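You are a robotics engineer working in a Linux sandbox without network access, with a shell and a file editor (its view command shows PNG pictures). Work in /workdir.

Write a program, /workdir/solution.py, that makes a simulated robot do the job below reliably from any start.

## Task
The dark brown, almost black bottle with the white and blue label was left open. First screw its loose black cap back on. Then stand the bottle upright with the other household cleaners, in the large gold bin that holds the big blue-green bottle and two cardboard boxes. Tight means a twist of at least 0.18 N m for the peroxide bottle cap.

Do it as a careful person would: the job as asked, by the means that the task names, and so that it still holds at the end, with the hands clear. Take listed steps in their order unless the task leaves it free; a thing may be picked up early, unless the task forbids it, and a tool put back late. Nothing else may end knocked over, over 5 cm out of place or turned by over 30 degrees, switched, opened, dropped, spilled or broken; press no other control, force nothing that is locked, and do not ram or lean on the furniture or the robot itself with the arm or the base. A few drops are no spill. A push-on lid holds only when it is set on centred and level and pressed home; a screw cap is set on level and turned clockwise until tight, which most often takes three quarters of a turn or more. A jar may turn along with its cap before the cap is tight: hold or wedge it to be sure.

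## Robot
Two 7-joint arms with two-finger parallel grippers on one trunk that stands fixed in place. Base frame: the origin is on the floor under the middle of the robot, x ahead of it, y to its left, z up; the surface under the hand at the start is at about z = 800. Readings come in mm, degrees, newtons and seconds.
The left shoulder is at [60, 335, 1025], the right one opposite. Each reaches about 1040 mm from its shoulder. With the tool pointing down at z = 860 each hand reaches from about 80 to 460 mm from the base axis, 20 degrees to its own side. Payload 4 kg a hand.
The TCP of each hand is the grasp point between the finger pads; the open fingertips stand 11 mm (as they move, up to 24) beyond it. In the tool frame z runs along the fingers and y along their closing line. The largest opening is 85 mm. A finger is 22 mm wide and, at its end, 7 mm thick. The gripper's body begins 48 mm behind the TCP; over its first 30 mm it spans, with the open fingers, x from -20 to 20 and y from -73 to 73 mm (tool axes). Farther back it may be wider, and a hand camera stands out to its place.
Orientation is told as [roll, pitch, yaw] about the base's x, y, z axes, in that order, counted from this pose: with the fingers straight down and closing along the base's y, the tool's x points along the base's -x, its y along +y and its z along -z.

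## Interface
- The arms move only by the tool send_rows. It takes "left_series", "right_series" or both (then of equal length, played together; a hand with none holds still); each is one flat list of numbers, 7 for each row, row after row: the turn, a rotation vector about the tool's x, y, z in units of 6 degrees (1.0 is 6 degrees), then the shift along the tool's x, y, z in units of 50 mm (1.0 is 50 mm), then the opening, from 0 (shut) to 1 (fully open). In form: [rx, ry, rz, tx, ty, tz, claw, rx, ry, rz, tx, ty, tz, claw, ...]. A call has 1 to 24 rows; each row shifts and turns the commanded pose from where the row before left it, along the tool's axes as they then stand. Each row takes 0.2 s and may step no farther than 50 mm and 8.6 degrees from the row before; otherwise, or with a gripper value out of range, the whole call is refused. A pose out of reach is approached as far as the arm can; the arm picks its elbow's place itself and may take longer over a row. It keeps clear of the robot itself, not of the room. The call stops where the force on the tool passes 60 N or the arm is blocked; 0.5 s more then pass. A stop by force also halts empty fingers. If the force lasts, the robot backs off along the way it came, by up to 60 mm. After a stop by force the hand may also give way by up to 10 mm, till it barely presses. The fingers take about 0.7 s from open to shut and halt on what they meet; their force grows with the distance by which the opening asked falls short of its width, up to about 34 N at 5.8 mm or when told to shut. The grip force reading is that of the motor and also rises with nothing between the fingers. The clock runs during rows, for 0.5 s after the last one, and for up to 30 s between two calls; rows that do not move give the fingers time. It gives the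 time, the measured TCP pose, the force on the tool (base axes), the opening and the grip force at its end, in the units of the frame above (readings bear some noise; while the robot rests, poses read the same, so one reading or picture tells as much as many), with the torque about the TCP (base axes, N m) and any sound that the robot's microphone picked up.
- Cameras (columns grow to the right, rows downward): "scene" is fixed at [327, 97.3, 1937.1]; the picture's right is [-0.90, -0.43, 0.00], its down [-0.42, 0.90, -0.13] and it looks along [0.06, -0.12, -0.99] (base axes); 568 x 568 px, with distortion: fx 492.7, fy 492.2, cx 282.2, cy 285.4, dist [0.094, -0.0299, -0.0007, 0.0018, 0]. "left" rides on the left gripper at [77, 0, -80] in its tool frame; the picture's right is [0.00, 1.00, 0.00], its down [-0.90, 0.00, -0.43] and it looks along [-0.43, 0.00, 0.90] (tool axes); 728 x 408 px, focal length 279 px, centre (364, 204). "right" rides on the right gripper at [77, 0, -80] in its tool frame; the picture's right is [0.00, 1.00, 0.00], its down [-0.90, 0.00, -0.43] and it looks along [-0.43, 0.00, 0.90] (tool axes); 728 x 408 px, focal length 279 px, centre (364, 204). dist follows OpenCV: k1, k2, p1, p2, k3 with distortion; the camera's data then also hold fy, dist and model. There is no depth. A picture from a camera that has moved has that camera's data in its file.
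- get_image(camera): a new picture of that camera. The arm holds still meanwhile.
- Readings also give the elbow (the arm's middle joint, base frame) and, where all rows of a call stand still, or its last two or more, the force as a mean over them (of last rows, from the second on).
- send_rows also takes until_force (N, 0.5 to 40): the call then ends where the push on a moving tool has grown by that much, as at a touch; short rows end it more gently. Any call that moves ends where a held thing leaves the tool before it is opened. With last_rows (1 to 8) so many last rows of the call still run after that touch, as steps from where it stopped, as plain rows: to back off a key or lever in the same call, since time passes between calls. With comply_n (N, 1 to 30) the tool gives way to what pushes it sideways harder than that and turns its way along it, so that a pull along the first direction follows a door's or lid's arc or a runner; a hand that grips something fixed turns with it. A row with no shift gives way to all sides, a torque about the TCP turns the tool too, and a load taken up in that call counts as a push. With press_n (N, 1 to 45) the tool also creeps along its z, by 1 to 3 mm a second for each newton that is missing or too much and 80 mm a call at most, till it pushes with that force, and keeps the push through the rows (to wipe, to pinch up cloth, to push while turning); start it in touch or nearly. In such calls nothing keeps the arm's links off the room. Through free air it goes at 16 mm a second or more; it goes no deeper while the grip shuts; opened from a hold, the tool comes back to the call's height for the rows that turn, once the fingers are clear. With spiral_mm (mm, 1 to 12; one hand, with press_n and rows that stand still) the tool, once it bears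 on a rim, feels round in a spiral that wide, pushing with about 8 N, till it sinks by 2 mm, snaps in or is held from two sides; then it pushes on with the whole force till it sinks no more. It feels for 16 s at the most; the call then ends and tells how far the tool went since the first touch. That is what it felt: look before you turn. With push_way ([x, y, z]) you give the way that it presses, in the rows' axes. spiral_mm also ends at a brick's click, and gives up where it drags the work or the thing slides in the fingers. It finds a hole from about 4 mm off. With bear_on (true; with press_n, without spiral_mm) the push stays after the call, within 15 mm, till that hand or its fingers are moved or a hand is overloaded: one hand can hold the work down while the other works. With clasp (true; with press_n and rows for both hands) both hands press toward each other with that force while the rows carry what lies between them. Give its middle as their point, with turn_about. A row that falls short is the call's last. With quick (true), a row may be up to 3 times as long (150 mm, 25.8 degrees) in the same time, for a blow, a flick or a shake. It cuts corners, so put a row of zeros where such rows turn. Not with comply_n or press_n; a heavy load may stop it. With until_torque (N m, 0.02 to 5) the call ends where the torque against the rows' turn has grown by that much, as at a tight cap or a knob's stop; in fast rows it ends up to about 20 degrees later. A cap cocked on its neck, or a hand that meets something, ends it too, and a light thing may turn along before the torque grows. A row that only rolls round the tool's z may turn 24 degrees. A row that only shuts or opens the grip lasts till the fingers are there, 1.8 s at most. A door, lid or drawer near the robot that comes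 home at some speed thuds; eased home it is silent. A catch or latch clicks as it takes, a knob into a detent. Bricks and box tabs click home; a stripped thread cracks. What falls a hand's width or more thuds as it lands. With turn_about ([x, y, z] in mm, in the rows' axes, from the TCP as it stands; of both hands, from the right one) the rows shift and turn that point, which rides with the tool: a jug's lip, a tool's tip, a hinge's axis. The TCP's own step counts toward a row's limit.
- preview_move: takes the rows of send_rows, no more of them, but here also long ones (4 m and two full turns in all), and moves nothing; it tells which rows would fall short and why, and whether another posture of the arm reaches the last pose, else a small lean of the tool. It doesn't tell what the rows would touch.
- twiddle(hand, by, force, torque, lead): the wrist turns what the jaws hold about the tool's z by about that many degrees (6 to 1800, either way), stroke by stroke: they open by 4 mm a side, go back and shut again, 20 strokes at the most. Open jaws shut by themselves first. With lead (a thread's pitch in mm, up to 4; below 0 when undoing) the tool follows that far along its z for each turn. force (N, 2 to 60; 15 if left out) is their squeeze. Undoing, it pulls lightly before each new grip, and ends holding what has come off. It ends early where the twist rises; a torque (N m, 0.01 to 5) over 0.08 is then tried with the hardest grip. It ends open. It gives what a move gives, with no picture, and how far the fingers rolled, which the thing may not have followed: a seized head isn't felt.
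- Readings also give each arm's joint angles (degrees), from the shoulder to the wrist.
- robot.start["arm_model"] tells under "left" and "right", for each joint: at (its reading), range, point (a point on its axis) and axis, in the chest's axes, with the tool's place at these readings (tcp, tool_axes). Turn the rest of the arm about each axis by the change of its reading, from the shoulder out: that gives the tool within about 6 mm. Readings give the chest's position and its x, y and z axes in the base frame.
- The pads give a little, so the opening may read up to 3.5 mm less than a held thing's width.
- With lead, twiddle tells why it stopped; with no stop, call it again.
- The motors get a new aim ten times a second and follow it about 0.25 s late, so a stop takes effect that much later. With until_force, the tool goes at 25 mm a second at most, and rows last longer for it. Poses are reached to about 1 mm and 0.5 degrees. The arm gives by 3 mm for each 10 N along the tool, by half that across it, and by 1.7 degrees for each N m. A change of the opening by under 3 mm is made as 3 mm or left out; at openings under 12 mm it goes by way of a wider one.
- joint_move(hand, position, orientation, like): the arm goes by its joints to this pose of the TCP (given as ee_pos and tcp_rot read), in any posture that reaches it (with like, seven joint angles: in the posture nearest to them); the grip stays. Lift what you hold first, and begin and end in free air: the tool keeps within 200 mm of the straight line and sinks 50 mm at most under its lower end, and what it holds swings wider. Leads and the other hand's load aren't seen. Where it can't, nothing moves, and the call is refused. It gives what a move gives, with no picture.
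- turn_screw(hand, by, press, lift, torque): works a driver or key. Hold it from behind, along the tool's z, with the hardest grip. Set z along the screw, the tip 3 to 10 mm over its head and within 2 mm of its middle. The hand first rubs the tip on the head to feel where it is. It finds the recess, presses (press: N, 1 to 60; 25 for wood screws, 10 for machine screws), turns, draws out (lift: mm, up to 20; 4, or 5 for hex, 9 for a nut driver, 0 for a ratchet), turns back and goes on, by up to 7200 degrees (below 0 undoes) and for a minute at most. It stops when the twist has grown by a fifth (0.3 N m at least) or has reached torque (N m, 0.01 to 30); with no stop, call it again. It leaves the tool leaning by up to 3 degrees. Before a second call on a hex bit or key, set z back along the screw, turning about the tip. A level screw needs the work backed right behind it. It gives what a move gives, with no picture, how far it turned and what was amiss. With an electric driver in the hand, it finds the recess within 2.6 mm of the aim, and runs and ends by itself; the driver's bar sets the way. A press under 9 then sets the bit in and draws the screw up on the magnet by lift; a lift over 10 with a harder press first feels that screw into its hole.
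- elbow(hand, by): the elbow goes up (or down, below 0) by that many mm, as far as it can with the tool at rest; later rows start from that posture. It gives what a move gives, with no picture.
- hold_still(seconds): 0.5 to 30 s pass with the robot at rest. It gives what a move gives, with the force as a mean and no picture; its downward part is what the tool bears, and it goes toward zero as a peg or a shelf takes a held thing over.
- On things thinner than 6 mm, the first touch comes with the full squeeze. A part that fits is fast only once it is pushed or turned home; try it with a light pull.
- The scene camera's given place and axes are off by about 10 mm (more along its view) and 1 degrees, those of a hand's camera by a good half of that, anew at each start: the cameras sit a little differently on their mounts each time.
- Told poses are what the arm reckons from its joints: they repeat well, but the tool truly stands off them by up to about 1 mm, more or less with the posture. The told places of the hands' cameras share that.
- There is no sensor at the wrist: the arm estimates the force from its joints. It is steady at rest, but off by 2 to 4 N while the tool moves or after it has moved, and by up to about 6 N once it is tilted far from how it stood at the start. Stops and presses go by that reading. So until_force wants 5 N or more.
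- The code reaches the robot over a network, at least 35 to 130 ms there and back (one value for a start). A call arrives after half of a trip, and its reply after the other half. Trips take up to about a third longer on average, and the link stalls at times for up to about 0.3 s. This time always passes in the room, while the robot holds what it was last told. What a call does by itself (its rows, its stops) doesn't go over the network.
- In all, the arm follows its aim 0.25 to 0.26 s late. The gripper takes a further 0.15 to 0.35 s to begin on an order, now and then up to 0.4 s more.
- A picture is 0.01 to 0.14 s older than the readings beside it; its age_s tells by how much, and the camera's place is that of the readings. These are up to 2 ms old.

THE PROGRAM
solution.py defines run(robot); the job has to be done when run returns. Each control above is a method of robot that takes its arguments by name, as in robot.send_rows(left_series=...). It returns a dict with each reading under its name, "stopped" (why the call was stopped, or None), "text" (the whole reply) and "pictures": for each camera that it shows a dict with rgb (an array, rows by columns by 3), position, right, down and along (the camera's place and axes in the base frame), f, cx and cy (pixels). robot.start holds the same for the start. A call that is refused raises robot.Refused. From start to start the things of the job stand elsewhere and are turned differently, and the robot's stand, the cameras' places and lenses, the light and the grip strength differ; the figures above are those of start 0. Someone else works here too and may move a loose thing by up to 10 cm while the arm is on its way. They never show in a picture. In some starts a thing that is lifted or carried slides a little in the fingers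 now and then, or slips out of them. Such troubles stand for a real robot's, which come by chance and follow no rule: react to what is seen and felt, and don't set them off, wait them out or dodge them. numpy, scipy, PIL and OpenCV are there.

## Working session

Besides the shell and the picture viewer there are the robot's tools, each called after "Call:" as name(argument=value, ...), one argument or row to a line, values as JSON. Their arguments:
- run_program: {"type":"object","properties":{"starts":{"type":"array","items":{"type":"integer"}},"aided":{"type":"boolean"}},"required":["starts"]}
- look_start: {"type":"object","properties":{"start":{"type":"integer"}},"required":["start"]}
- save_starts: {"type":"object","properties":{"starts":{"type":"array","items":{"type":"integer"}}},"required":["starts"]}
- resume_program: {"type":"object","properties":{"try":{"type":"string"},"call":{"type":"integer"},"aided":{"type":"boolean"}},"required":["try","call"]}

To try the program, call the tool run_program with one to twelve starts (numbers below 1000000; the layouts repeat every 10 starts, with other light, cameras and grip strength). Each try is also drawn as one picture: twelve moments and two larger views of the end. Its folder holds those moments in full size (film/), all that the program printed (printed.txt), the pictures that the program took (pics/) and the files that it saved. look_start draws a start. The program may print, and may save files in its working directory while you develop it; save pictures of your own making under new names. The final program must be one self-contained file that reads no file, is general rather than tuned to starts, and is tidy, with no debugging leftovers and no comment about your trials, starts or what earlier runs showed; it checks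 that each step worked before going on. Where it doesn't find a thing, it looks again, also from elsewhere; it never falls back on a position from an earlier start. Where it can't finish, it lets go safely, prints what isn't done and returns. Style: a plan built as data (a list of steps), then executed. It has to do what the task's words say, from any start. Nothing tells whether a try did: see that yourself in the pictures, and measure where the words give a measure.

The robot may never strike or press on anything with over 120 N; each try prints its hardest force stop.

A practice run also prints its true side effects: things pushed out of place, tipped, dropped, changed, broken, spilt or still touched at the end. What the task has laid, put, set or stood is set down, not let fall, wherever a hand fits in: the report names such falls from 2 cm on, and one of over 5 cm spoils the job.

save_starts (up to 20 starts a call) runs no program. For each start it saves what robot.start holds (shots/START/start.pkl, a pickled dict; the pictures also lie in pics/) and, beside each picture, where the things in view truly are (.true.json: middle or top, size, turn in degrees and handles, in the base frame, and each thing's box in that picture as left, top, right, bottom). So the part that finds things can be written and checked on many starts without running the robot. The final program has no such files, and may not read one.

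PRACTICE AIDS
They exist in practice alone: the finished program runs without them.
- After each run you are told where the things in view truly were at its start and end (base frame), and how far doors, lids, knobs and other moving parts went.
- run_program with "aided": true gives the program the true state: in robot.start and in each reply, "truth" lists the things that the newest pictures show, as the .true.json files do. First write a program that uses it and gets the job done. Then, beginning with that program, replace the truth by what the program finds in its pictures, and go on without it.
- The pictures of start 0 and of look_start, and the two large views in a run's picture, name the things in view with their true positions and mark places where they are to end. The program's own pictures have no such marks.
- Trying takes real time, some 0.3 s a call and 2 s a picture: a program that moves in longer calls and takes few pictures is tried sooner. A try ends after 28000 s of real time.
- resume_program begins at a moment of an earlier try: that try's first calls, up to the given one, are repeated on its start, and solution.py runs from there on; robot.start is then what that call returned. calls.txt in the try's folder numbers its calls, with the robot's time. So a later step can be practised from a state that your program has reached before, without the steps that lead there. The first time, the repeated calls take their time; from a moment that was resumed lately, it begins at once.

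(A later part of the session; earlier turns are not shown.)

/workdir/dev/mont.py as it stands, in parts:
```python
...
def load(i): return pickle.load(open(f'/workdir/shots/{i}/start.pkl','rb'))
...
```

```bash
cd /workdir; for d in $(ls -d runs/* | tail -3); do echo $d; grep -E "TRUTH|stop=[^N]|Error|^\['" $d/printed.txt | sed 's/M=\[.*\] stop/stop/; s/TRUTH//; s/\.0\b//g' | cut -c1-170; done
```

```text
runs/007_start1
    survey [349.4, -0.4, 1150.1] [('bottle', [321, 86, 880], 118, 0), ('bottle cap', [330, -70, 808], -90, 0)]
    over [321.8, 86.2, 1059.5] [('bottle', [321, 86, 880], 118, 0), ('bottle cap', [330, -70, 808], -90, 0)]
    over [321.2, 86.6, 1040.2] [('bottle', [321, 86, 880], 118, 0), ('bottle cap', [330, -70, 808], -90, 0)]
    over [321.6, 86.2, 1019.6] [('bottle', [321, 86, 880], 118, 0), ('bottle cap', [330, -70, 808], -90, 0)]
    near [320.8, 86.1, 1000.3] [('bottle', [321, 86, 880], 118, 0), ('bottle cap', [330, -70, 808], -90, 0)]
    lifted [321.1, 86.5, 995.6] [('bottle', [324, 84, 880], 117, 0), ('bottle cap', [330, -70, 808], -90, 0)]
28.5 go[260. 110. 995.] left p=[319.3, 86.9, 995.1] r=[-0.1, 0, 90.1] F=[0.4, 0.4, 0.5] stop=stopped in row 1 (left hand): the held thing left the tool; the commanded pos
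    moved [319.3, 86.9, 995.1] [('bottle', [324, 84, 880], 117, 0), ('bottle cap', [330, -70, 808], -90, 0)]
    down [259.7, 110, 955.2] [('bottle', [324, 84, 880], 117, 0), ('bottle cap', [330, -70, 808], -90, 0)]
    free [259.7, 110.6, 1050.1] [('bottle', [324, 84, 880], 117, 0), ('bottle cap', [330, -70, 808], -90, 0)]
    cap [329.5, -70.7, 1018.9] [('bottle', [324, 84, 880], 117, 0), ('bottle cap', [330, -70, 808], -90, 0)]
    cap [330.8, -70, 899.6] [('bottle', [324, 84, 880], 117, 0), ('bottle cap', [330, -70, 808], -90, 0)]
    cap gripped [330.4, -70.1, 826.3] [('bottle', [324, 84, 880], 117, 0), ('bottle cap', [330, -70, 809], -90, 0)]
    cap lifted [328.9, -69.8, 1040.3] [('bottle', [324, 84, 880], 117, 0), ('bottle cap', [329, -70, 1026], -90, 0)]
    before hold [323.9, 84.4, 1039.4] [('bottle', [324, 84, 880], 117, 0), ('bottle cap', [324, 84, 1025], -10, 0)]
50.8 go[354.8  -0.6 858. ] right p=[366.6, -10.9, 877.5] r=[-8.3, -48, 113.6] F=[-1.4, -0.1, -1.1] stop=stopped in row 3 (right hand): the force on the tool passed its li
    held [324.1, 83.8, 1039.5] [('bottle', [322, 85, 881], 108, 2), ('bottle cap', [324, 84, 1025], -10, 0)]
    held [324.1, 83.8, 1029.6] [('bottle', [322, 86, 881], 108, 2), ('bottle cap', [324, 84, 1015], -70, 0)]
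    above [322, 86.4, 988.7] [('bottle', [322, 86, 881], 108, 2), ('bottle cap', [322, 86, 974], -70, 0)]
59.7 go[322.1  85.8 964.6] left p=[322.9, 85, 983.9] r=[-0.1, -0.1, 110.1] F=[0.8, -1.2, 1.7] stop=stopped in row 5 (left hand): the force on the tool changed by as much 
    touch [322.9, 85, 983.9] [('bottle', [322, 85, 881], 108, 2), ('bottle cap', [323, 85, 969], -70, 0)]
    spiral [323.3, 85.9, 983.5] [('bottle', [322, 85, 881], 108, 2), ('bottle cap', [323, 86, 969], -70, 0)]
125.9 twiddle left p=[319.6, 85.9, 971.8] r=[-0.1, 0.2, -30.5] F=[-0.1, 0.9, 1.7] stop=the twist at the wrist rose to the torque asked for
['stops so far: 1, the hardest at 71 N', 'fingers rolled: 522', 'strokes: 5', 'stopped: the twist at the wrist rose to the torque asked for']
    twiddled [319.6, 85.9, 971.8] [('bottle', [322, 86, 881], 107, 3), ('bottle cap', [318, 86, 956], 92, 3)]
    closed [322.1, 86.5, 1030.2] [('bottle', [322, 86, 881], 107, 3), ('bottle cap', [318, 86, 956], 92, 3)]
    closed [320.8, 86.4, 1034.9] [('bottle', [326, 85, 880], 106, 0), ('bottle cap', [326, 85, 955], 91, 0)]
    pre [319.1, 86, 1034.1] [('bottle', [326, 85, 880], 106, 0), ('bottle cap', [326, 85, 955], 91, 0)]
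    gripped [322.9, 85.7, 964.5] [('bottle', [325, 86, 880], 106, 1), ('bottle cap', [323, 86, 956], 91, 1)]
    lift [326.4, 85, 999.1] [('bottle', [328, 85, 915], 106, 1), ('bottle cap', [327, 86, 990], 91, 1)]
    lift [328.3, 84, 1016.9] [('bottle', [330, 85, 933], 107, 1), ('bottle cap', [329, 85, 1008], 91, 1)]
    carry [327.6, 84.3, 1017.8] [('bottle', [330, 85, 934], 106, 1), ('bottle cap', [328, 85, 1009], 91, 1)]
    carry [327.6, 84.3, 1017.6] [('bottle', [330, 85, 933], 106, 1), ('bottle cap', [328, 85, 1009], 91, 1)]
    carry [327.6, 84.3, 1017.7] [('bottle', [330, 85, 934], 106, 1), ('bottle cap', [328, 85, 1009], 91, 1)]
    carry [328.5, 84.5, 1017] [('bottle', [331, 85, 933], 106, 2), ('bottle cap', [329, 85, 1008], 91, 2)]
    down [328.5, 84.5, 1016.5] [('bottle', [331, 85, 932], 106, 2), ('bottle cap', [329, 85, 1007], 91, 2)]
    open [328.5, 84.3, 1016] [('bottle', [332, 84, 880], 109, 0), ('bottle cap', [332, 84, 955], 93, 0)]
    off [304.9, 91.8, 1067.9] [('bottle', [332, 84, 880], 109, 0), ('bottle cap', [332, 84, 955], 93, 0)]
    end [305, 91.7, 1067.7] [('bottle', [332, 84, 880], 109, 0), ('bottle cap', [332, 84, 955], 93, 0)]
runs/007_start2
    survey [349.7, -0, 1149.7] [('bottle', [389, 53, 880], 130, 0), ('bottle cap', [330, -120, 808], -90, 0)]
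    over [389.1, 52.8, 1060.2] [('bottle', [389, 53, 880], 130, 0)]
    over [389.5, 52.6, 1040.3] [('bottle', [389, 53, 880], 130, 0)]
    over [388.7, 52.8, 1019.9] [('bottle', [389, 53, 880], 130, 0)]
    near [388.7, 53.4, 1000.8] [('bottle', [389, 53, 880], 130, 0), ('bottle cap', [330, -120, 808], -90, 0)]
    lifted [389.4, 52.7, 995.7] [('bottle', [390, 53, 906], 131, 0), ('bottle cap', [330, -120, 808], -90, 0)]
    moved [260.1, 110, 993.7] [('bottle', [260, 110, 905], 114, 0), ('bottle cap', [330, -120, 808], -90, 0)]
32.8 go[260. 110. 955.] left p=[259.8, 110, 969.1] r=[0.1, 0.1, 70.2] F=[1.3, 0.9, -1.9] stop=stopped in row 1 (left hand): the force on the tool changed by as much as wa
    down [259.8, 110, 969.1] [('bottle', [260, 110, 880], 114, 0), ('bottle cap', [330, -120, 808], -90, 0)]
    free [259.1, 109.9, 1050.2] [('bottle', [260, 110, 880], 114, 0), ('bottle cap', [330, -120, 808], -90, 0)]
    cap [330.3, -120.1, 1017.5] [('bottle', [260, 110, 880], 114, 0), ('bottle cap', [330, -120, 808], -90, 0)]
    cap [329.8, -120.5, 901.4] [('bottle', [260, 110, 880], 114, 0), ('bottle cap', [330, -120, 808], -90, 0)]
    cap gripped [330.5, -119.3, 826.2] [('bottle', [260, 110, 880], 114, 0), ('bottle cap', [330, -120, 809], -90, 0)]
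    cap lifted [329.7, -120.8, 1039.6] [('bottle', [260, 110, 880], 114, 0), ('bottle cap', [329, -122, 1026], -90, 0)]
    before hold [260.1, 110.1, 1040.2] [('bottle', [260, 110, 880], 114, 0), ('bottle cap', [261, 110, 1026], -10, 0)]
    held [259.8, 109.7, 1039.6] [('bottle', [260, 113, 880], 110, 0), ('bottle cap', [260, 110, 1026], -10, 0)]
    held [259.6, 109.9, 1030.5] [('bottle', [260, 113, 880], 110, 0), ('bottle cap', [260, 109, 1017], -70, 0)]
    above [259.9, 114.2, 988.7] [('bottle', [260, 113, 880], 110, 0), ('bottle cap', [260, 113, 975], -70, 0)]
61.3 go[259.6 113.9 963.5] left p=[259.8, 113.1, 972.4] r=[0, -0.1, 110.2] F=[0.3, 1.7, 1.7] stop=stopped in row 8 (left hand): the force on the tool changed by as much a
    touch [259.8, 113.1, 972.4] [('bottle', [260, 113, 880], 110, 0), ('bottle cap', [260, 113, 959], -70, 0)]
103.7 twiddle left p=[260.1, 112.7, 969.3] r=[-0.2, -0.1, 166.2] F=[0.6, 1.7, 0.5] stop=the twist at the wrist rose to the torque asked for
['fingers rolled: 349', 'strokes: 5', 'stopped: the twist at the wrist rose to the torque asked for']
    twiddled [260.1, 112.7, 969.3] [('bottle', [260, 113, 880], 110, 0), ('bottle cap', [260, 113, 955], -69, 0)]
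    closed [260.2, 112.9, 1029.9] [('bottle', [260, 113, 880], 110, 0), ('bottle cap', [260, 113, 955], -69, 0)]
    closed [260.1, 113.4, 1040.3] [('bottle', [260, 113, 880], 110, 0), ('bottle cap', [260, 113, 955], -69, 0)]
    pre [225.8, 112.9, 1013.1] [('bottle', [260, 113, 880], 110, 0), ('bottle cap', [260, 113, 955], -69, 0)]
    gripped [256.8, 113.2, 963.8] [('bottle', [260, 113, 880], 110, 0), ('bottle cap', [260, 113, 955], -69, 0)]
    lift [260.3, 113.1, 1000.3] [('bottle', [263, 113, 916], 110, 0), ('bottle cap', [263, 113, 991], -69, 0)]
    lift [300, 112.7, 1189.6] [('bottle', [302, 113, 1106], 110, 0), ('bottle cap', [302, 113, 1181], -69, 0)]
    carry [499.3, 22.4, 1191.1] [('bottle', [502, 21, 1107], 90, 0), ('bottle cap', [502, 21, 1182], -89, 0)]
    carry [754.6, 22.6, 1186.8] [('bottle', [758, 21, 1102], 90, 1), ('bottle cap', [758, 21, 1178], -89, 1)]
    carry [795.3, 23.2, 1121.2] [('bottle', [798, 22, 1037], 90, 1), ('bottle cap', [797, 22, 1112], -89, 1)]
    carry [796.1, 23.5, 998.1] [('bottle', [799, 22, 915], 90, 0), ('bottle cap', [799, 22, 990], -89, 0)]
132.2 go[797.  23. 950.] left p=[796.9, 22.3, 966.6] r=[0.1, 34.7, 160.1] F=[1.4, 3, 1.3] stop=stopped in row 2 (left hand): the force on the tool changed by as much as w
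    down [796.9, 22.3, 966.6] [('bottle', [799, 21, 883], 90, 0), ('bottle cap', [800, 21, 958], -89, 0)]
    open [796, 23.2, 966.8] [('bottle', [799, 21, 883], 90, 0), ('bottle cap', [799, 21, 958], -89, 0)]
    off [774.5, 30.6, 1020] [('bottle', [799, 21, 883], 90, 0), ('bottle cap', [799, 21, 958], -89, 0)]
    end [739.9, 28.1, 1149.2] [('bottle', [799, 21, 883], 90, 0), ('bottle cap', [799, 21, 958], -89, 0)]
runs/007_start8
    survey [350.2, -0.4, 1150.5] [('bottle', [257, -88, 880], -47, 0), ('bottle cap', [330, -120, 808], -90, 0)]
    over [256.3, -87.8, 1059.2] [('bottle', [257, -88, 880], -47, 0), ('bottle cap', [330, -120, 808], -90, 0)]
    over [256, -87.2, 1040.6] [('bottle', [257, -88, 880], -47, 0), ('bottle cap', [330, -120, 808], -90, 0)]
    over [257.2, -88.2, 1020.3] [('bottle', [257, -88, 880], -47, 0), ('bottle cap', [330, -120, 808], -90, 0)]
    near [257.2, -87.7, 1000.1] [('bottle', [257, -88, 880], -47, 0), ('bottle cap', [330, -120, 808], -90, 0)]
    lifted [257.6, -88.7, 995.4] [('bottle', [257, -89, 906], -46, 0), ('bottle cap', [330, -120, 808], -90, 0)]
    moved [259.7, 110.4, 994] [('bottle', [259, 110, 905], -69, 0), ('bottle cap', [330, -120, 808], -90, 0)]
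31.8 go[260. 110. 955.] left p=[260, 110, 969.4] r=[0.4, 0.1, 67.2] F=[0, -1, -3.3] stop=stopped in row 1 (left hand): the force on the tool changed by as much as was ask
    down [260, 110, 969.4] [('bottle', [259, 110, 880], -69, 1), ('bottle cap', [330, -120, 808], -90, 0)]
    free [259.8, 110.4, 1050.7] [('bottle', [258, 110, 880], -69, 0), ('bottle cap', [330, -120, 808], -90, 0)]
    cap [328.7, -120.8, 1018.8] [('bottle', [258, 110, 880], -69, 0), ('bottle cap', [330, -120, 808], -90, 0)]
    cap [330.1, -120.5, 900] [('bottle', [258, 110, 880], -69, 0), ('bottle cap', [330, -120, 808], -90, 0)]
    cap gripped [330.3, -119.8, 826.5] [('bottle', [258, 110, 880], -69, 0), ('bottle cap', [330, -120, 809], -90, 0)]
    cap lifted [329.7, -118.7, 1040.7] [('bottle', [258, 110, 880], -69, 0), ('bottle cap', [329, -119, 1022], -90, 0)]
    before hold [257.4, 109.4, 1038.6] [('bottle', [258, 110, 880], -69, 0), ('bottle cap', [257, 109, 1021], -10, 0)]
    held [257.5, 108.9, 1038.5] [('bottle', [258, 110, 880], -69, 0), ('bottle cap', [257, 109, 1021], -10, 0)]
    held [258.2, 110.5, 1030.7] [('bottle', [258, 110, 880], -69, 0), ('bottle cap', [258, 110, 1013], -70, 0)]
    above [258.5, 109.7, 992.4] [('bottle', [258, 109, 880], -69, 0), ('bottle cap', [258, 110, 974], -70, 0)]
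57.6 go[258.2 110.5 967.7] left p=[258.4, 110.5, 986.6] r=[0, 0, 110.1] F=[0.6, -0.7, 0.1] stop=stopped in row 5 (left hand): the force on the tool changed by as much as 
    touch [258.4, 110.5, 986.6] [('bottle', [258, 109, 880], -69, 0), ('bottle cap', [258, 110, 969], -70, 0)]
61.5 spiral left p=[257.9, 109.5, 977.1] r=[0.1, -0.2, 110.1] F=[-0.4, -1.5, 0] stop=stopped in row 3 (left hand): it sank and bears again, or is held from two sides; the
    spiral [257.9, 109.5, 977.1] [('bottle', [258, 109, 880], -69, 0), ('bottle cap', [258, 109, 959], -70, 0)]
103.1 twiddle left p=[258.2, 109.7, 973.7] r=[-0.4, -1.1, 164.9] F=[1, -0.6, -0.9] stop=the twist at the wrist rose to the torque asked for
['fingers rolled: 349', 'strokes: 5', 'stopped: the twist at the wrist rose to the torque asked for']
    twiddled [258.2, 109.7, 973.7] [('bottle', [258, 110, 880], -70, 0), ('bottle cap', [258, 110, 955], -69, 0)]
    closed [258.3, 110, 1030.6] [('bottle', [258, 110, 880], -70, 0), ('bottle cap', [258, 110, 955], -69, 0)]
    closed [258.7, 110.2, 1039.7] [('bottle', [258, 110, 880], -70, 0), ('bottle cap', [258, 110, 955], -69, 0)]
    pre [223.2, 109.7, 1013.2] [('bottle', [258, 110, 880], -70, 0), ('bottle cap', [258, 110, 955], -69, 0)]
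    gripped [254.6, 110.7, 963.8] [('bottle', [258, 110, 880], -70, 0), ('bottle cap', [258, 111, 955], -69, 0)]
    lift [257.6, 109.4, 1000.8] [('bottle', [261, 109, 917], -70, 0), ('bottle cap', [261, 109, 992], -69, 0)]
    lift [298.8, 110.5, 1190.1] [('bottle', [302, 110, 1107], -70, 0), ('bottle cap', [302, 110, 1182], -69, 0)]
    carry [499.8, 22.5, 1190.3] [('bottle', [503, 20, 1106], -90, 1), ('bottle cap', [503, 21, 1182], -90, 1)]
    carry [754.9, 22.2, 1184.5] [('bottle', [758, 20, 1102], -90, 0), ('bottle cap', [758, 21, 1177], -90, 0)]
    carry [794.7, 24, 1119.8] [('bottle', [798, 22, 1035], -90, 0), ('bottle cap', [798, 22, 1111], -90, 0)]
    carry [797.5, 23.7, 1000.7] [('bottle', [801, 22, 918], -90, 0), ('bottle cap', [800, 22, 993], -90, 0)]
130.1 go[797.  23. 950.] left p=[797, 22.8, 966.3] r=[-0.2, 35.2, 159.8] F=[-1.6, 0.3, -1.1] stop=stopped in row 2 (left hand): the force on the tool changed by as much a
    down [797, 22.8, 966.3] [('bottle', [800, 21, 883], -90, 0), ('bottle cap', [800, 21, 958], -90, 0)]
    open [797, 22.8, 966.4] [('bottle', [800, 20, 883], -90, 0), ('bottle cap', [800, 20, 958], -90, 0)]
    off [774.9, 30.3, 1018.8] [('bottle', [800, 20, 883], -90, 0), ('bottle cap', [800, 20, 958], -90, 0)]
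    end [739.5, 28.7, 1149.6] [('bottle', [800, 20, 883], -90, 0), ('bottle cap', [800, 20, 958], -90, 0)]
```

```bash
cd /workdir; ls; ls dev runs shots; cat dev/lib0.py; cat dev/e6.py
```

```text
dev
pics
runs
shots
solution.py
start0
dev:
a.png
b.png
cal1.py
cal2.py
e1.py
e2.py
e3.py
e4.py
e5.py
e6.py
geo.py
h0.png
kin.py
lib0.py
m0.png
m1.png
m2.png
m2.py
mont.py
sheet.py
t.py

runs:
002_start0
003_start0
004_start0
005_start0
006_start0
007_start1
007_start2
007_start8

shots:
0
1
10
11
12
13
14
15
16
17
18
19
2
3
4
5
6
7
8
9
import pickle
import numpy as np, cv2
np.set_printoptions(precision=2,suppress=True,linewidth=200)
DOWN=np.diag([-1.,1,-1])
def rot(ax,deg):
    ax=np.asarray(ax,float); return cv2.Rodrigues(ax/np.linalg.norm(ax)*np.radians(deg))[0]
def rotvec(R): return np.degrees(cv2.Rodrigues(R)[0].ravel())
X,Y,Z=np.eye(3)
def from_rpy(r): return rot(Z,r[2])@rot(Y,r[1])@rot(X,r[0])@DOWN
def to_rpy(R):
    m=R@DOWN
    return list(np.degrees([np.arctan2(m[2,1],m[2,2]),-np.arcsin(m[2,0]),np.arctan2(m[1,0],m[0,0])]))
def tool(az=0,tilt=0,roll=0): return rot(Z,az)@rot(Y,-tilt)@DOWN@rot(Z,roll)
class Rig:
    def __init__(s,robot):
        s.r=robot; s.last=robot.start; s.claw={'left':1.,'right':1.}; s.shots=[]
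    def pose(s,h): return np.array(s.last[h+'_ee_pos']),from_rpy(s.last[h+'_tcp_rot'])
    def note(s,rep,tag,h=None):
        s.last=rep
        for a in ([h] if h else ['left','right']):
            print(f"{rep['time_s']:.1f} {tag} {a} p={rep[a+'_ee_pos']} r={rep[a+'_tcp_rot']} F={rep[a+'_force']} M={rep[a+'_moment']} w={rep[a+'_gripper_width']} g={rep[a+'_finger_force']} q={rep[a+'_joint angles']} stop={rep['stopped']}")
        return rep
    def rows(s,h,p,R,step=40,turn=7.5):
        p0,Q=s.pose(h); d=np.asarray(p,float)-p0; rv=rotvec(Q.T@R)
        n=max(1,int(np.ceil(max(np.linalg.norm(d)/step,np.linalg.norm(rv)/turn))))
        out=[]
        for i in range(n):
            out.append([*(rv/n/6),*(Q.T@d/n/50),s.claw[h]]); Q=Q@cv2.Rodrigues(np.radians(rv/n))[0]
        return out
    def send(s,h,rows,tag='rows',**kw):
        for i in range(0,len(rows),24):
            rep=s.note(s.r.send_rows(**{h+'_series':[float(v) for r in rows[i:i+24] for v in r]},**kw),tag,h)
            if rep['stopped']: break
        return rep
    def go(s,h,p,R=None,step=40,turn=7.5,**kw):
        R=s.pose(h)[1] if R is None else R
        return s.send(h,s.rows(h,p,R,step,turn),f'go{np.round(p,1)}',**kw)
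    def grip(s,h,c,n=1):
        s.claw[h]=c; return s.send(h,[[0]*6+[c]]*n,'grip')
    def look(s,c,tag=''):
        rep=s.r.get_image(camera=c); s.last=rep if 'left_ee_pos' in rep else s.last
        s.shots.append(dict(cam=c,tag=tag,pic=rep['pictures'][c],truth=rep.get('truth'),**{k:v for k,v in s.last.items() if k.startswith(('left_','right_'))}))
        return rep['pictures'][c]
    def save(s): pickle.dump(s.shots,open('shots.pkl','wb'))
def truth(rep,name):
    t=rep['truth']
    if isinstance(t,dict): t=t.get('things',t)
    for x in t:
        if x['name']==name: return x
def run(robot):
    g=Rig(robot)
    B=truth(robot.start,'peroxide bottle'); b=np.array(B['centre']); y0=truth(robot.start,'household cleaner bin')['top'][1]
    known={}
    def tr(tag,cam='left'):
        g.look(cam,tag); t=g.shots[-1]['truth']
        print('   TRUTH',tag,g.last['left_ee_pos'],[(x['name'][9:],x['centre'],x['yaw'],x['tilt']) for x in t if 'perox' in x['name']])
        known.update({x['name'][9:]:x for x in t if 'perox' in x['name']})
    def P(n): return np.array(known[n]['centre'])
    try:
        AZ=110; RH=tool(AZ,60); u=rot(Z,AZ)@X
        g.note(robot.joint_move(hand='right',position=[330,-380,1100],orientation=to_rpy(tool(AZ,30)),like=[0,20,10,95,-20,95,-60]),'jm','right')
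        g.go('left',[350,0,1150],tool(0,-8)); tr('survey'); b=P('bottle')
        g.go('left',[b[0],b[1],1060],tool(0)); tr('over'); b=P('bottle')
        g.go('left',[b[0],b[1],1040],tool(180-1)); tr('over'); b=P('bottle')
        g.go('left',[b[0],b[1],1020],tool(90)); tr('over'); b=P('bottle')
        dy=(AZ-known['bottle']['yaw']+45)%90-45
        g.claw['left']=0.6
        g.go('left',[b[0],b[1],1000],tool(90)); tr('near'); b=P('bottle')
        g.go('left',[b[0],b[1],969],tool(90),until_force=8)
        S=np.array([260.,110,858])
        g.grip('left',0); g.go('left',[b[0],b[1],995]); tr('lifted')
        g.go('left',[*S[:2],995],tool(90+dy),step=15,turn=5); tr('moved')
        g.go('left',[*S[:2],955],until_force=6); tr('down')
        g.grip('left',0.6); g.go('left',[*S[:2],1050]); tr('free'); S[:2]=P('bottle')[:2]
        c=P('bottle cap')[:2] if 'bottle cap' in known else np.array([330,-80.])
        g.go('left',[*c,1020],tool(90)); tr('cap'); c=P('bottle cap')[:2]; g.go('left',[*c,900]); tr('cap'); c=P('bottle cap')[:2]
        g.go('left',[*c,826],step=20); g.grip('left',0); tr('cap gripped')
        g.go('left',[*c,1040]); tr('cap lifted')
        g.go('left',[*S[:2],1040],tool(AZ+60)); tr('before hold'); S[:2]=P('bottle')[:2]
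        g.go('right',S-u*130+[0,0,100],RH); g.go('right',S-u*90); g.look('right','pre'); g.go('right',S-u*20,step=20); g.grip('right',0); tr('held')
        g.go('left',[*S[:2],1030],tool(AZ+0)); tr('held')
        b=P('bottle'); d=P('bottle cap')-g.pose('left')[0]
        q=np.r_[b[:2]-d[:2],975-d[2]]
        g.go('left',q); tr('above')
        g.go('left',q-[0,0,25],until_force=6,step=3); tr('touch')
        if P('bottle cap')[2]>964:
            rep=g.send('left',[[0]*7]*3,'spiral',press_n=10,spiral_mm=4); tr('spiral')
        rep=g.note(robot.twiddle(hand='left',by=720,force=20,torque=0.4,lead=4),'twiddle','left'); print(rep['text'].split('chest axes')[1].split('\n')[1:]); tr('twiddled')
        g.claw['left']=0.6; b=P('bottle')
        g.go('left',[*b[:2],1030]); tr('closed')
        g.grip('right',1); g.go('right',S-u*90); g.go('right',S-u*150+[0,0,120]); g.go('right',[330,-330,1080],tool(AZ,30))
        T=tool(0,35,180)
        g.go('left',[*b[:2],1040],tool(179)); tr('closed'); b=P('bottle')
        g.go('left',np.r_[b[:2],964]-T[:,2]*60,T); tr('pre')
        g.go('left',np.r_[b[:2],964]-[3,0,0],step=20); g.grip('left',0); tr('gripped')
        g.go('left',[b[0],b[1],1000],step=15); tr('lift')
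        g.go('left',[b[0]+40,b[1],1190],step=30); tr('lift')
        T2=tool(-20,35,180)
        g.go('left',[500,y0-35,1190],T2,step=30); tr('carry')
        g.go('left',[755,y0-35,1185],T2,step=30); tr('carry')
        g.go('left',[795,y0-35,1120],T2,step=30); tr('carry')
        g.go('left',[797,y0-35,1000],T2,step=20); tr('carry')
        g.go('left',[797,y0-35,950],T2,until_force=6); tr('down')
        g.grip('left',0.6); tr('open')
        g.go('left',g.pose('left')[0]-T2[:,2]*40+[0,0,20],step=15); tr('off')
        g.go('left',[740,y0-30,1150]); tr('end')
    finally:
        g.save()
```

```bash
cd /workdir; cat dev/geo.py; cat dev/kin.py; cat dev/sheet.py; cat dev/mont.py; nproc; python3 -c "import cv2,scipy,numpy;print(cv2.__version__,scipy.__version__,numpy.__version__)"
```

```text
import pickle, numpy as np, cv2, time
from scipy.optimize import least_squares
from scipy.ndimage import map_coordinates
from lib0 import *
from sheet import sheet
sh=pickle.load(open('../runs/002_start0/shots.pkl','rb'))
def cam(pic,d):
    A=np.array([pic['right'],pic['down'],pic['along']]).T
    U,_,V=np.linalg.svd(A); A=U@V
    return np.array(pic['position'])+A@d[:3], A@cv2.Rodrigues(np.radians(d[3:6]))[0]
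def proj(pic,P,d):
    c,A=cam(pic,d); q=(np.asarray(P)-c)@A
    return q[...,:2]/q[...,2:]*pic['f']*(1+d[6]/100)+[pic['cx']+d[7],pic['cy']+d[8]]
def ring(a,b,r,z,n=10):
    t=np.linspace(0,np.pi/2,n); out=[]
    for k in range(4):
        u=t+k*np.pi/2; out.append(np.c_[np.sign(np.cos(u[n//2]))*(a-r)+r*np.cos(u),np.sign(np.sin(u[n//2]))*(b-r)+r*np.sin(u),np.full(n,z)])
    return np.vstack(out)
def parts(x):
    bx,by,yaw,cx,cy,a,b,r,h1,h2,rn,H,rc,hc,z0=x
    R=rot(Z,yaw); o=np.array([bx,by,z0])
    body=np.vstack([ring(a,b,r,0),ring(a,b,r,h1),ring(rn,rn,rn,h2)])@R.T+o
    neck=np.vstack([ring(rn,rn,rn,h2),ring(rn,rn,rn,H)])@R.T+o
    cap=np.vstack([ring(rc,rc,rc,0),ring(rc,rc,rc,hc)])+[cx,cy,z0]
    return [body,neck,cap]
def samples(pic,ps,d):
    uv=[proj(pic,p,d) for p in ps]; hulls=[cv2.convexHull(u.astype(np.float32),returnPoints=False).ravel() for u in uv]; out=[]
    for k,(u,h) in enumerate(zip(uv,hulls)):
        c=u[h].mean(0)
        for i,j in zip(h,np.roll(h,-1)):
            e=u[j]-u[i];L=np.linalg.norm(e)
            if L<0.3: continue
            n=np.array([e[1],-e[0]])/L; n*=np.sign(n@(u[i]-c)); m=max(1,int(L/2))
            for t in (np.arange(m)+.5)/m:
                p=u[i]+t*e
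                if any(cv2.pointPolygonTest(uv[o][hulls[o]].astype(np.float32),tuple(p),True)>-1.5 for o in range(len(ps)) if o!=k): continue
                if 8<p[0]<720 and 8<p[1]<400: out.append((k,i,j,t,*n))
    return np.array(out)
def pts(ps,s):
    off=np.cumsum([0]+[len(p) for p in ps])[s[:,0].astype(int)]; A=np.vstack(ps)
    return A[off+s[:,1].astype(int)]*(1-s[:,3:4])+A[off+s[:,2].astype(int)]*s[:,3:4]
def linepts(pic,ps,s,d):
    off=np.cumsum([0]+[len(p) for p in ps])[s[:,0].astype(int)]; A=proj(pic,np.vstack(ps),d)
    return A[off+s[:,1].astype(int)]*(1-s[:,3:4])+A[off+s[:,2].astype(int)]*s[:,3:4]
def fit(idx,prior):
    pics=[sh[i]['pic'] for i in idx]; G=[cv2.GaussianBlur(cv2.cvtColor(p['rgb'],cv2.COLOR_RGB2GRAY).astype(np.float32),(0,0),0.7) for p in pics]
    z0=np.array([300,55,-92,330,-120,32,28,8,112,143,13,160,16,17,800,0,0,0,0,0,0,0,0,0.]); z=z0.copy()
    for L in (10,8,6,4,3,2,2):
        obs=[]
        for p,g in zip(pics,G):
            ps=parts(z[:15]); s=samples(p,ps,z[15:]); u=linepts(p,ps,s,z[15:]); n=s[:,4:]
            t=np.arange(-L-1,L+1.01,0.25); q=u[:,None]+t[None,:,None]*n[:,None]
            v=map_coordinates(g,[q[...,1],q[...,0]],order=1); gr=(v[:,4:]-v[:,:-4]); k=gr[:,1:-1].argmax(1)+1; r=np.arange(len(k))
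            a,b,c=gr[r,k-1],gr[r,k],gr[r,k+1]; dk=np.clip((a-c)/(2*(a-2*b+c)-1e-6),-.5,.5)
            ok=b>8; obs.append((s[ok],(u+n*(t[k+2]+dk*.25)[:,None])[ok]))
        def res(z): 
            ps=parts(z[:15]); return [((linepts(p,ps,s,z[15:])-e)*s[:,4:]).sum(1) for p,(s,e) in zip(pics,obs)]
        z=least_squares(lambda z:np.r_[np.concatenate(res(z)),(z-z0)/prior*.5],z,loss='cauchy',f_scale=L/5,x_scale=prior).x
    print(z,[float(np.median(abs(e)).round(2)) for e in res(z)])
    return z
if __name__=='__main__':
    idx=[0,1,2,3,4,5,12,14]
    for tail in ([1e-3]*3,[1e-3,1,1],[2,2,2]):
        z=fit(idx,np.array([20,20,20,20,20,3,3,5,10,10,3,.3,1,.3,2,5,5,5,.6,.6,.6]+tail))
import numpy as np, pickle, cv2
S=pickle.load(open('/workdir/shots/0/start.pkl','rb'))
CH=np.array([0,0,1025.])
R0=np.diag([-1.,1,-1])
def rot(ax,deg): 
    ax=np.asarray(ax,float); return cv2.Rodrigues(ax/np.linalg.norm(ax)*np.radians(deg))[0]
M={h:{k:np.array(v,float) for k,v in S['arm_model'][h].items()} for h in ('left','right')}
def fk(hand,q):
    m=M[hand]
    R=np.eye(3); t=np.zeros(3); pts=[]; ax=[]
    for i in range(7):
        p=m['point'][i]; pts.append(R@p+t+CH); ax.append(R@m['axis'][i])
        Ri=rot(m['axis'][i],q[i]-m['at'][i])
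        t=t+R@(p-Ri@p); R=R@Ri
    return R@m['tcp']+t+CH, R@m['tool_axes'].T, np.array(pts), np.array(ax)
def tool(az,tilt,flip=False):
    R=rot([0,0,1],az)@rot([0,1,0],-tilt)@R0
    return R@rot([0,0,1],180) if flip else R
def ik(hand,p,R,q0,n=40):
    q=np.array(q0,float)
    for _ in range(n):
        P,Q,pts,ax=fk(hand,q)
        e=np.r_[p-P,cv2.Rodrigues(R@Q.T)[0].ravel()*300]
        if np.linalg.norm(e)<0.3: break
        J=np.vstack([np.cross(ax,P-pts).T,ax.T*300])
        d=J.T@np.linalg.solve(J@J.T+400*np.eye(6),e)
        q+=np.degrees(d)*min(1,0.5/np.abs(d).max())
    return (q+180)%360-180,np.linalg.norm(e)
def margin(hand,q):
    lo,hi=M[hand]['range'].T
    return np.minimum(q-lo,hi-q).min()
def sols(hand,p,R,n=60,seed=0):
    rng=np.random.default_rng(seed); lo,hi=M[hand]['range'].T; out=[]
    for _ in range(n):
        q,e=ik(hand,np.array(p,float),R,rng.uniform(lo,hi)*0.8)
        if e<1 and margin(hand,q)>0: out.append((margin(hand,q),q,fk(hand,q)[2]))
    return out
if __name__=='__main__':
    np.set_printoptions(precision=0,suppress=True,linewidth=200)
    for b in [(290,120),(290,40),(290,-40)]:
      for az in (60,90,105,120,135):
        for tilt,flip in ((60,False),(80,True)):
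            o=[s for s in sols('right',[*b,850],tool(az,tilt,flip),120) if s[2][3][2]>1150 and s[1][1]>0]
            o.sort(key=lambda s:-s[0])
            if o: print(b,az,tilt,flip,len(o),round(o[0][0]),o[0][1],'elbow',o[0][2][3],'wrist',o[0][2][5])
            else: print(b,az,tilt,flip,'none')
import sys, pickle, numpy as np, cv2
from PIL import Image
def sheet(ims,cols,out,scale=1):
    h=max(i.shape[0] for i in ims); w=max(i.shape[1] for i in ims)
    rows=-(-len(ims)//cols); S=np.zeros((rows*h,cols*w,3),np.uint8)
    for k,i in enumerate(ims): S[k//cols*h:k//cols*h+i.shape[0],k%cols*w:k%cols*w+i.shape[1]]=i
    if scale!=1: S=cv2.resize(S,None,fx=scale,fy=scale,interpolation=cv2.INTER_CUBIC if scale>1 else cv2.INTER_AREA)
    Image.fromarray(S).save(out)
if __name__=='__main__':
    sh=pickle.load(open(sys.argv[1]+'/shots.pkl','rb'))
    idx=[int(a) for a in sys.argv[3].split(',')]
    sheet([sh[i]['pic']['rgb'] for i in idx],int(sys.argv[4]) if len(sys.argv)>4 else 2,sys.argv[2],float(sys.argv[5]) if len(sys.argv)>5 else 1)
import pickle, json, numpy as np, cv2, sys
from PIL import Image
def load(i): return pickle.load(open(f'/workdir/shots/{i}/start.pkl','rb'))
if __name__=='__main__':
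    for i in range(20):
        s=load(i)
        th={}
        for c in ['scene','left','right']:
            t=json.load(open(f'/workdir/shots/{i}/pics/000_{c}.true.json'))
            for x in t['things']:
                if 'perox' in x['name'] or 'bin' in x['name'] or 'cap' in x['name']: th[x['name']]={k:v for k,v in x.items() if k not in('name','box')}
        p=s['pictures']['scene']
        print(i,s['left_ee_pos'],s['left_tcp_rot'],s['right_ee_pos'],s['right_tcp_rot'],s['chest position'],p['position'],p['along'],p['f'],p['rgb'].shape, s['pictures']['left']['f'])
        for k,v in th.items(): print('    ',k,v)
    for g in range(3):
        ims=[load(i)['pictures']['scene']['rgb'] for i in range(g*4,g*4+4)]
        ims=[cv2.resize(m,(700,700),interpolation=cv2.INTER_CUBIC) for m in ims]
        Image.fromarray(np.vstack([np.hstack(ims[:2]),np.hstack(ims[2:])])).save(f'dev/m{g}.png')
2
4.12.0 1.16.1 2.3.5
```

View /workdir/start0/pics/000_scene.png

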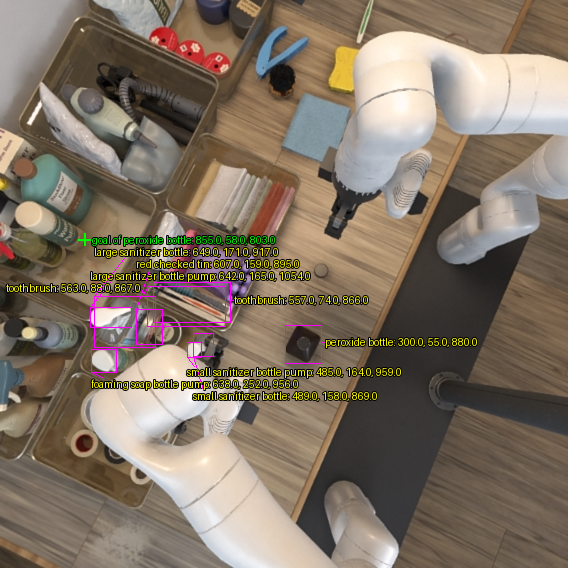

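```bash
cd /workdir/dev; python3 - <<'E'
import pickle
sh=pickle.load(open('../runs/007_start2/shots.pkl','rb'))
for i,s in enumerate(sh): print(i,s['cam'],s['tag'],s['left_ee_pos'],s['left_tcp_rot'],s['left_gripper_width'],[(x['name'][9:],x['centre']) for x in s['truth'] if 'perox' in x['name']])
E
python3 sheet.py ../runs/007_start2 a.png 0,1,2,3,4,5,8,9 2
```

```text
0 left survey [349.7, -0.0, 1149.7] [0.3, 7.8, 0.2] 85.1 [('bottle', [389.0, 53.0, 880.0]), ('bottle cap', [330.0, -120.0, 808.0])]
1 left over [389.1, 52.8, 1060.2] [-0.3, 0.4, -0.1] 85.1 [('bottle', [389.0, 53.0, 880.0])]
2 left over [389.5, 52.6, 1040.3] [0.3, 0.2, 179.0] 85.1 [('bottle', [389.0, 53.0, 880.0])]
3 left over [388.7, 52.8, 1019.9] [-0.3, -0.2, 89.8] 85.1 [('bottle', [389.0, 53.0, 880.0])]
4 left near [388.7, 53.4, 1000.8] [0.2, 0.0, 90.0] 51.3 [('bottle', [389.0, 53.0, 880.0]), ('bottle cap', [330.0, -120.0, 808.0])]
5 left lifted [389.4, 52.7, 995.7] [-0.1, -0.1, 90.0] 24.3 [('bottle', [390.0, 53.0, 906.0]), ('bottle cap', [330.0, -120.0, 808.0])]
6 left moved [260.1, 110.0, 993.7] [-0.1, 0.1, 70.1] 24.3 [('bottle', [260.0, 110.0, 905.0]), ('bottle cap', [330.0, -120.0, 808.0])]
7 left down [259.8, 110.0, 969.1] [0.1, 0.1, 70.2] 24.3 [('bottle', [260.0, 110.0, 880.0]), ('bottle cap', [330.0, -120.0, 808.0])]
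8 left free [259.1, 109.9, 1050.2] [-0.1, 0.2, 70.2] 50.9 [('bottle', [260.0, 110.0, 880.0]), ('bottle cap', [330.0, -120.0, 808.0])]
9 left cap [330.3, -120.1, 1017.5] [0.3, -0.3, 90.0] 50.9 [('bottle', [260.0, 110.0, 880.0]), ('bottle cap', [330.0, -120.0, 808.0])]
10 left cap [329.8, -120.5, 901.4] [0.2, -0.1, 90.0] 50.9 [('bottle', [260.0, 110.0, 880.0]), ('bottle cap', [330.0, -120.0, 808.0])]
11 left cap gripped [330.5, -119.3, 826.2] [0.2, 0.0, 89.9] 31.5 [('bottle', [260.0, 110.0, 880.0]), ('bottle cap', [330.0, -120.0, 809.0])]
12 left cap lifted [329.7, -120.8, 1039.6] [0.2, -0.1, 89.9] 31.5 [('bottle', [260.0, 110.0, 880.0]), ('bottle cap', [329.0, -122.0, 1026.0])]
13 left before hold [260.1, 110.1, 1040.2] [0.2, 0.2, 169.8] 31.5 [('bottle', [260.0, 110.0, 880.0]), ('bottle cap', [261.0, 110.0, 1026.0])]
14 right pre [259.7, 109.8, 1039.7] [0.0, 0.0, 169.9] 31.5 [('bottle', [260.0, 110.0, 880.0]), ('bottle cap', [260.0, 110.0, 1026.0])]
15 left held [259.8, 109.7, 1039.6] [0.0, 0.0, 169.9] 31.5 [('bottle', [260.0, 113.0, 880.0]), ('bottle cap', [260.0, 110.0, 1026.0])]
16 left held [259.6, 109.9, 1030.5] [-0.1, -0.2, 110.2] 31.5 [('bottle', [260.0, 113.0, 880.0]), ('bottle cap', [260.0, 109.0, 1017.0])]
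17 left above [259.9, 114.2, 988.7] [-0.1, -0.2, 110.2] 31.5 [('bottle', [260.0, 113.0, 880.0]), ('bottle cap', [260.0, 113.0, 975.0])]
18 left touch [259.8, 113.1, 972.4] [0.0, -0.1, 110.2] 31.5 [('bottle', [260.0, 113.0, 880.0]), ('bottle cap', [260.0, 113.0, 959.0])]
19 left twiddled [260.1, 112.7, 969.3] [-0.2, -0.1, 166.2] 47.5 [('bottle', [260.0, 113.0, 880.0]), ('bottle cap', [260.0, 113.0, 955.0])]
20 left closed [260.2, 112.9, 1029.9] [-0.1, 0.1, 166.1] 50.9 [('bottle', [260.0, 113.0, 880.0]), ('bottle cap', [260.0, 113.0, 955.0])]
21 left closed [260.1, 113.4, 1040.3] [-0.1, 0.0, 178.9] 50.9 [('bottle', [260.0, 113.0, 880.0]), ('bottle cap', [260.0, 113.0, 955.0])]
22 left pre [225.8, 112.9, 1013.1] [0.1, 34.9, 180.0] 50.9 [('bottle', [260.0, 113.0, 880.0]), ('bottle cap', [260.0, 113.0, 955.0])]
23 left gripped [256.8, 113.2, 963.8] [0.0, 34.8, 179.9] 31.5 [('bottle', [260.0, 113.0, 880.0]), ('bottle cap', [260.0, 113.0, 955.0])]
24 left lift [260.3, 113.1, 1000.3] [0.1, 34.8, 180.0] 31.5 [('bottle', [263.0, 113.0, 916.0]), ('bottle cap', [263.0, 113.0, 991.0])]
25 left lift [300.0, 112.7, 1189.6] [0.0, 34.6, 180.0] 31.5 [('bottle', [302.0, 113.0, 1106.0]), ('bottle cap', [302.0, 113.0, 1181.0])]
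26 left carry [499.3, 22.4, 1191.1] [-0.2, 35.1, 160.0] 31.5 [('bottle', [502.0, 21.0, 1107.0]), ('bottle cap', [502.0, 21.0, 1182.0])]
27 left carry [754.6, 22.6, 1186.8] [0.3, 35.2, 160.1] 31.5 [('bottle', [758.0, 21.0, 1102.0]), ('bottle cap', [758.0, 21.0, 1178.0])]
28 left carry [795.3, 23.2, 1121.2] [-0.2, 35.5, 159.9] 31.5 [('bottle', [798.0, 22.0, 1037.0]), ('bottle cap', [797.0, 22.0, 1112.0])]
29 left carry [796.1, 23.5, 998.1] [0.2, 34.7, 160.1] 31.5 [('bottle', [799.0, 22.0, 915.0]), ('bottle cap', [799.0, 22.0, 990.0])]
30 left down [796.9, 22.3, 966.6] [0.1, 34.7, 160.1] 31.5 [('bottle', [799.0, 21.0, 883.0]), ('bottle cap', [800.0, 21.0, 958.0])]
31 left open [796.0, 23.2, 966.8] [0.1, 34.7, 160.1] 51.7 [('bottle', [799.0, 21.0, 883.0]), ('bottle cap', [799.0, 21.0, 958.0])]
32 left off [774.5, 30.6, 1020.0] [0.1, 34.7, 160.1] 51.7 [('bottle', [799.0, 21.0, 883.0]), ('bottle cap', [799.0, 21.0, 958.0])]
33 left end [739.9, 28.1, 1149.2] [-0.2, 34.6, 159.8] 51.7 [('bottle', [799.0, 21.0, 883.0]), ('bottle cap', [799.0, 21.0, 958.0])]
```

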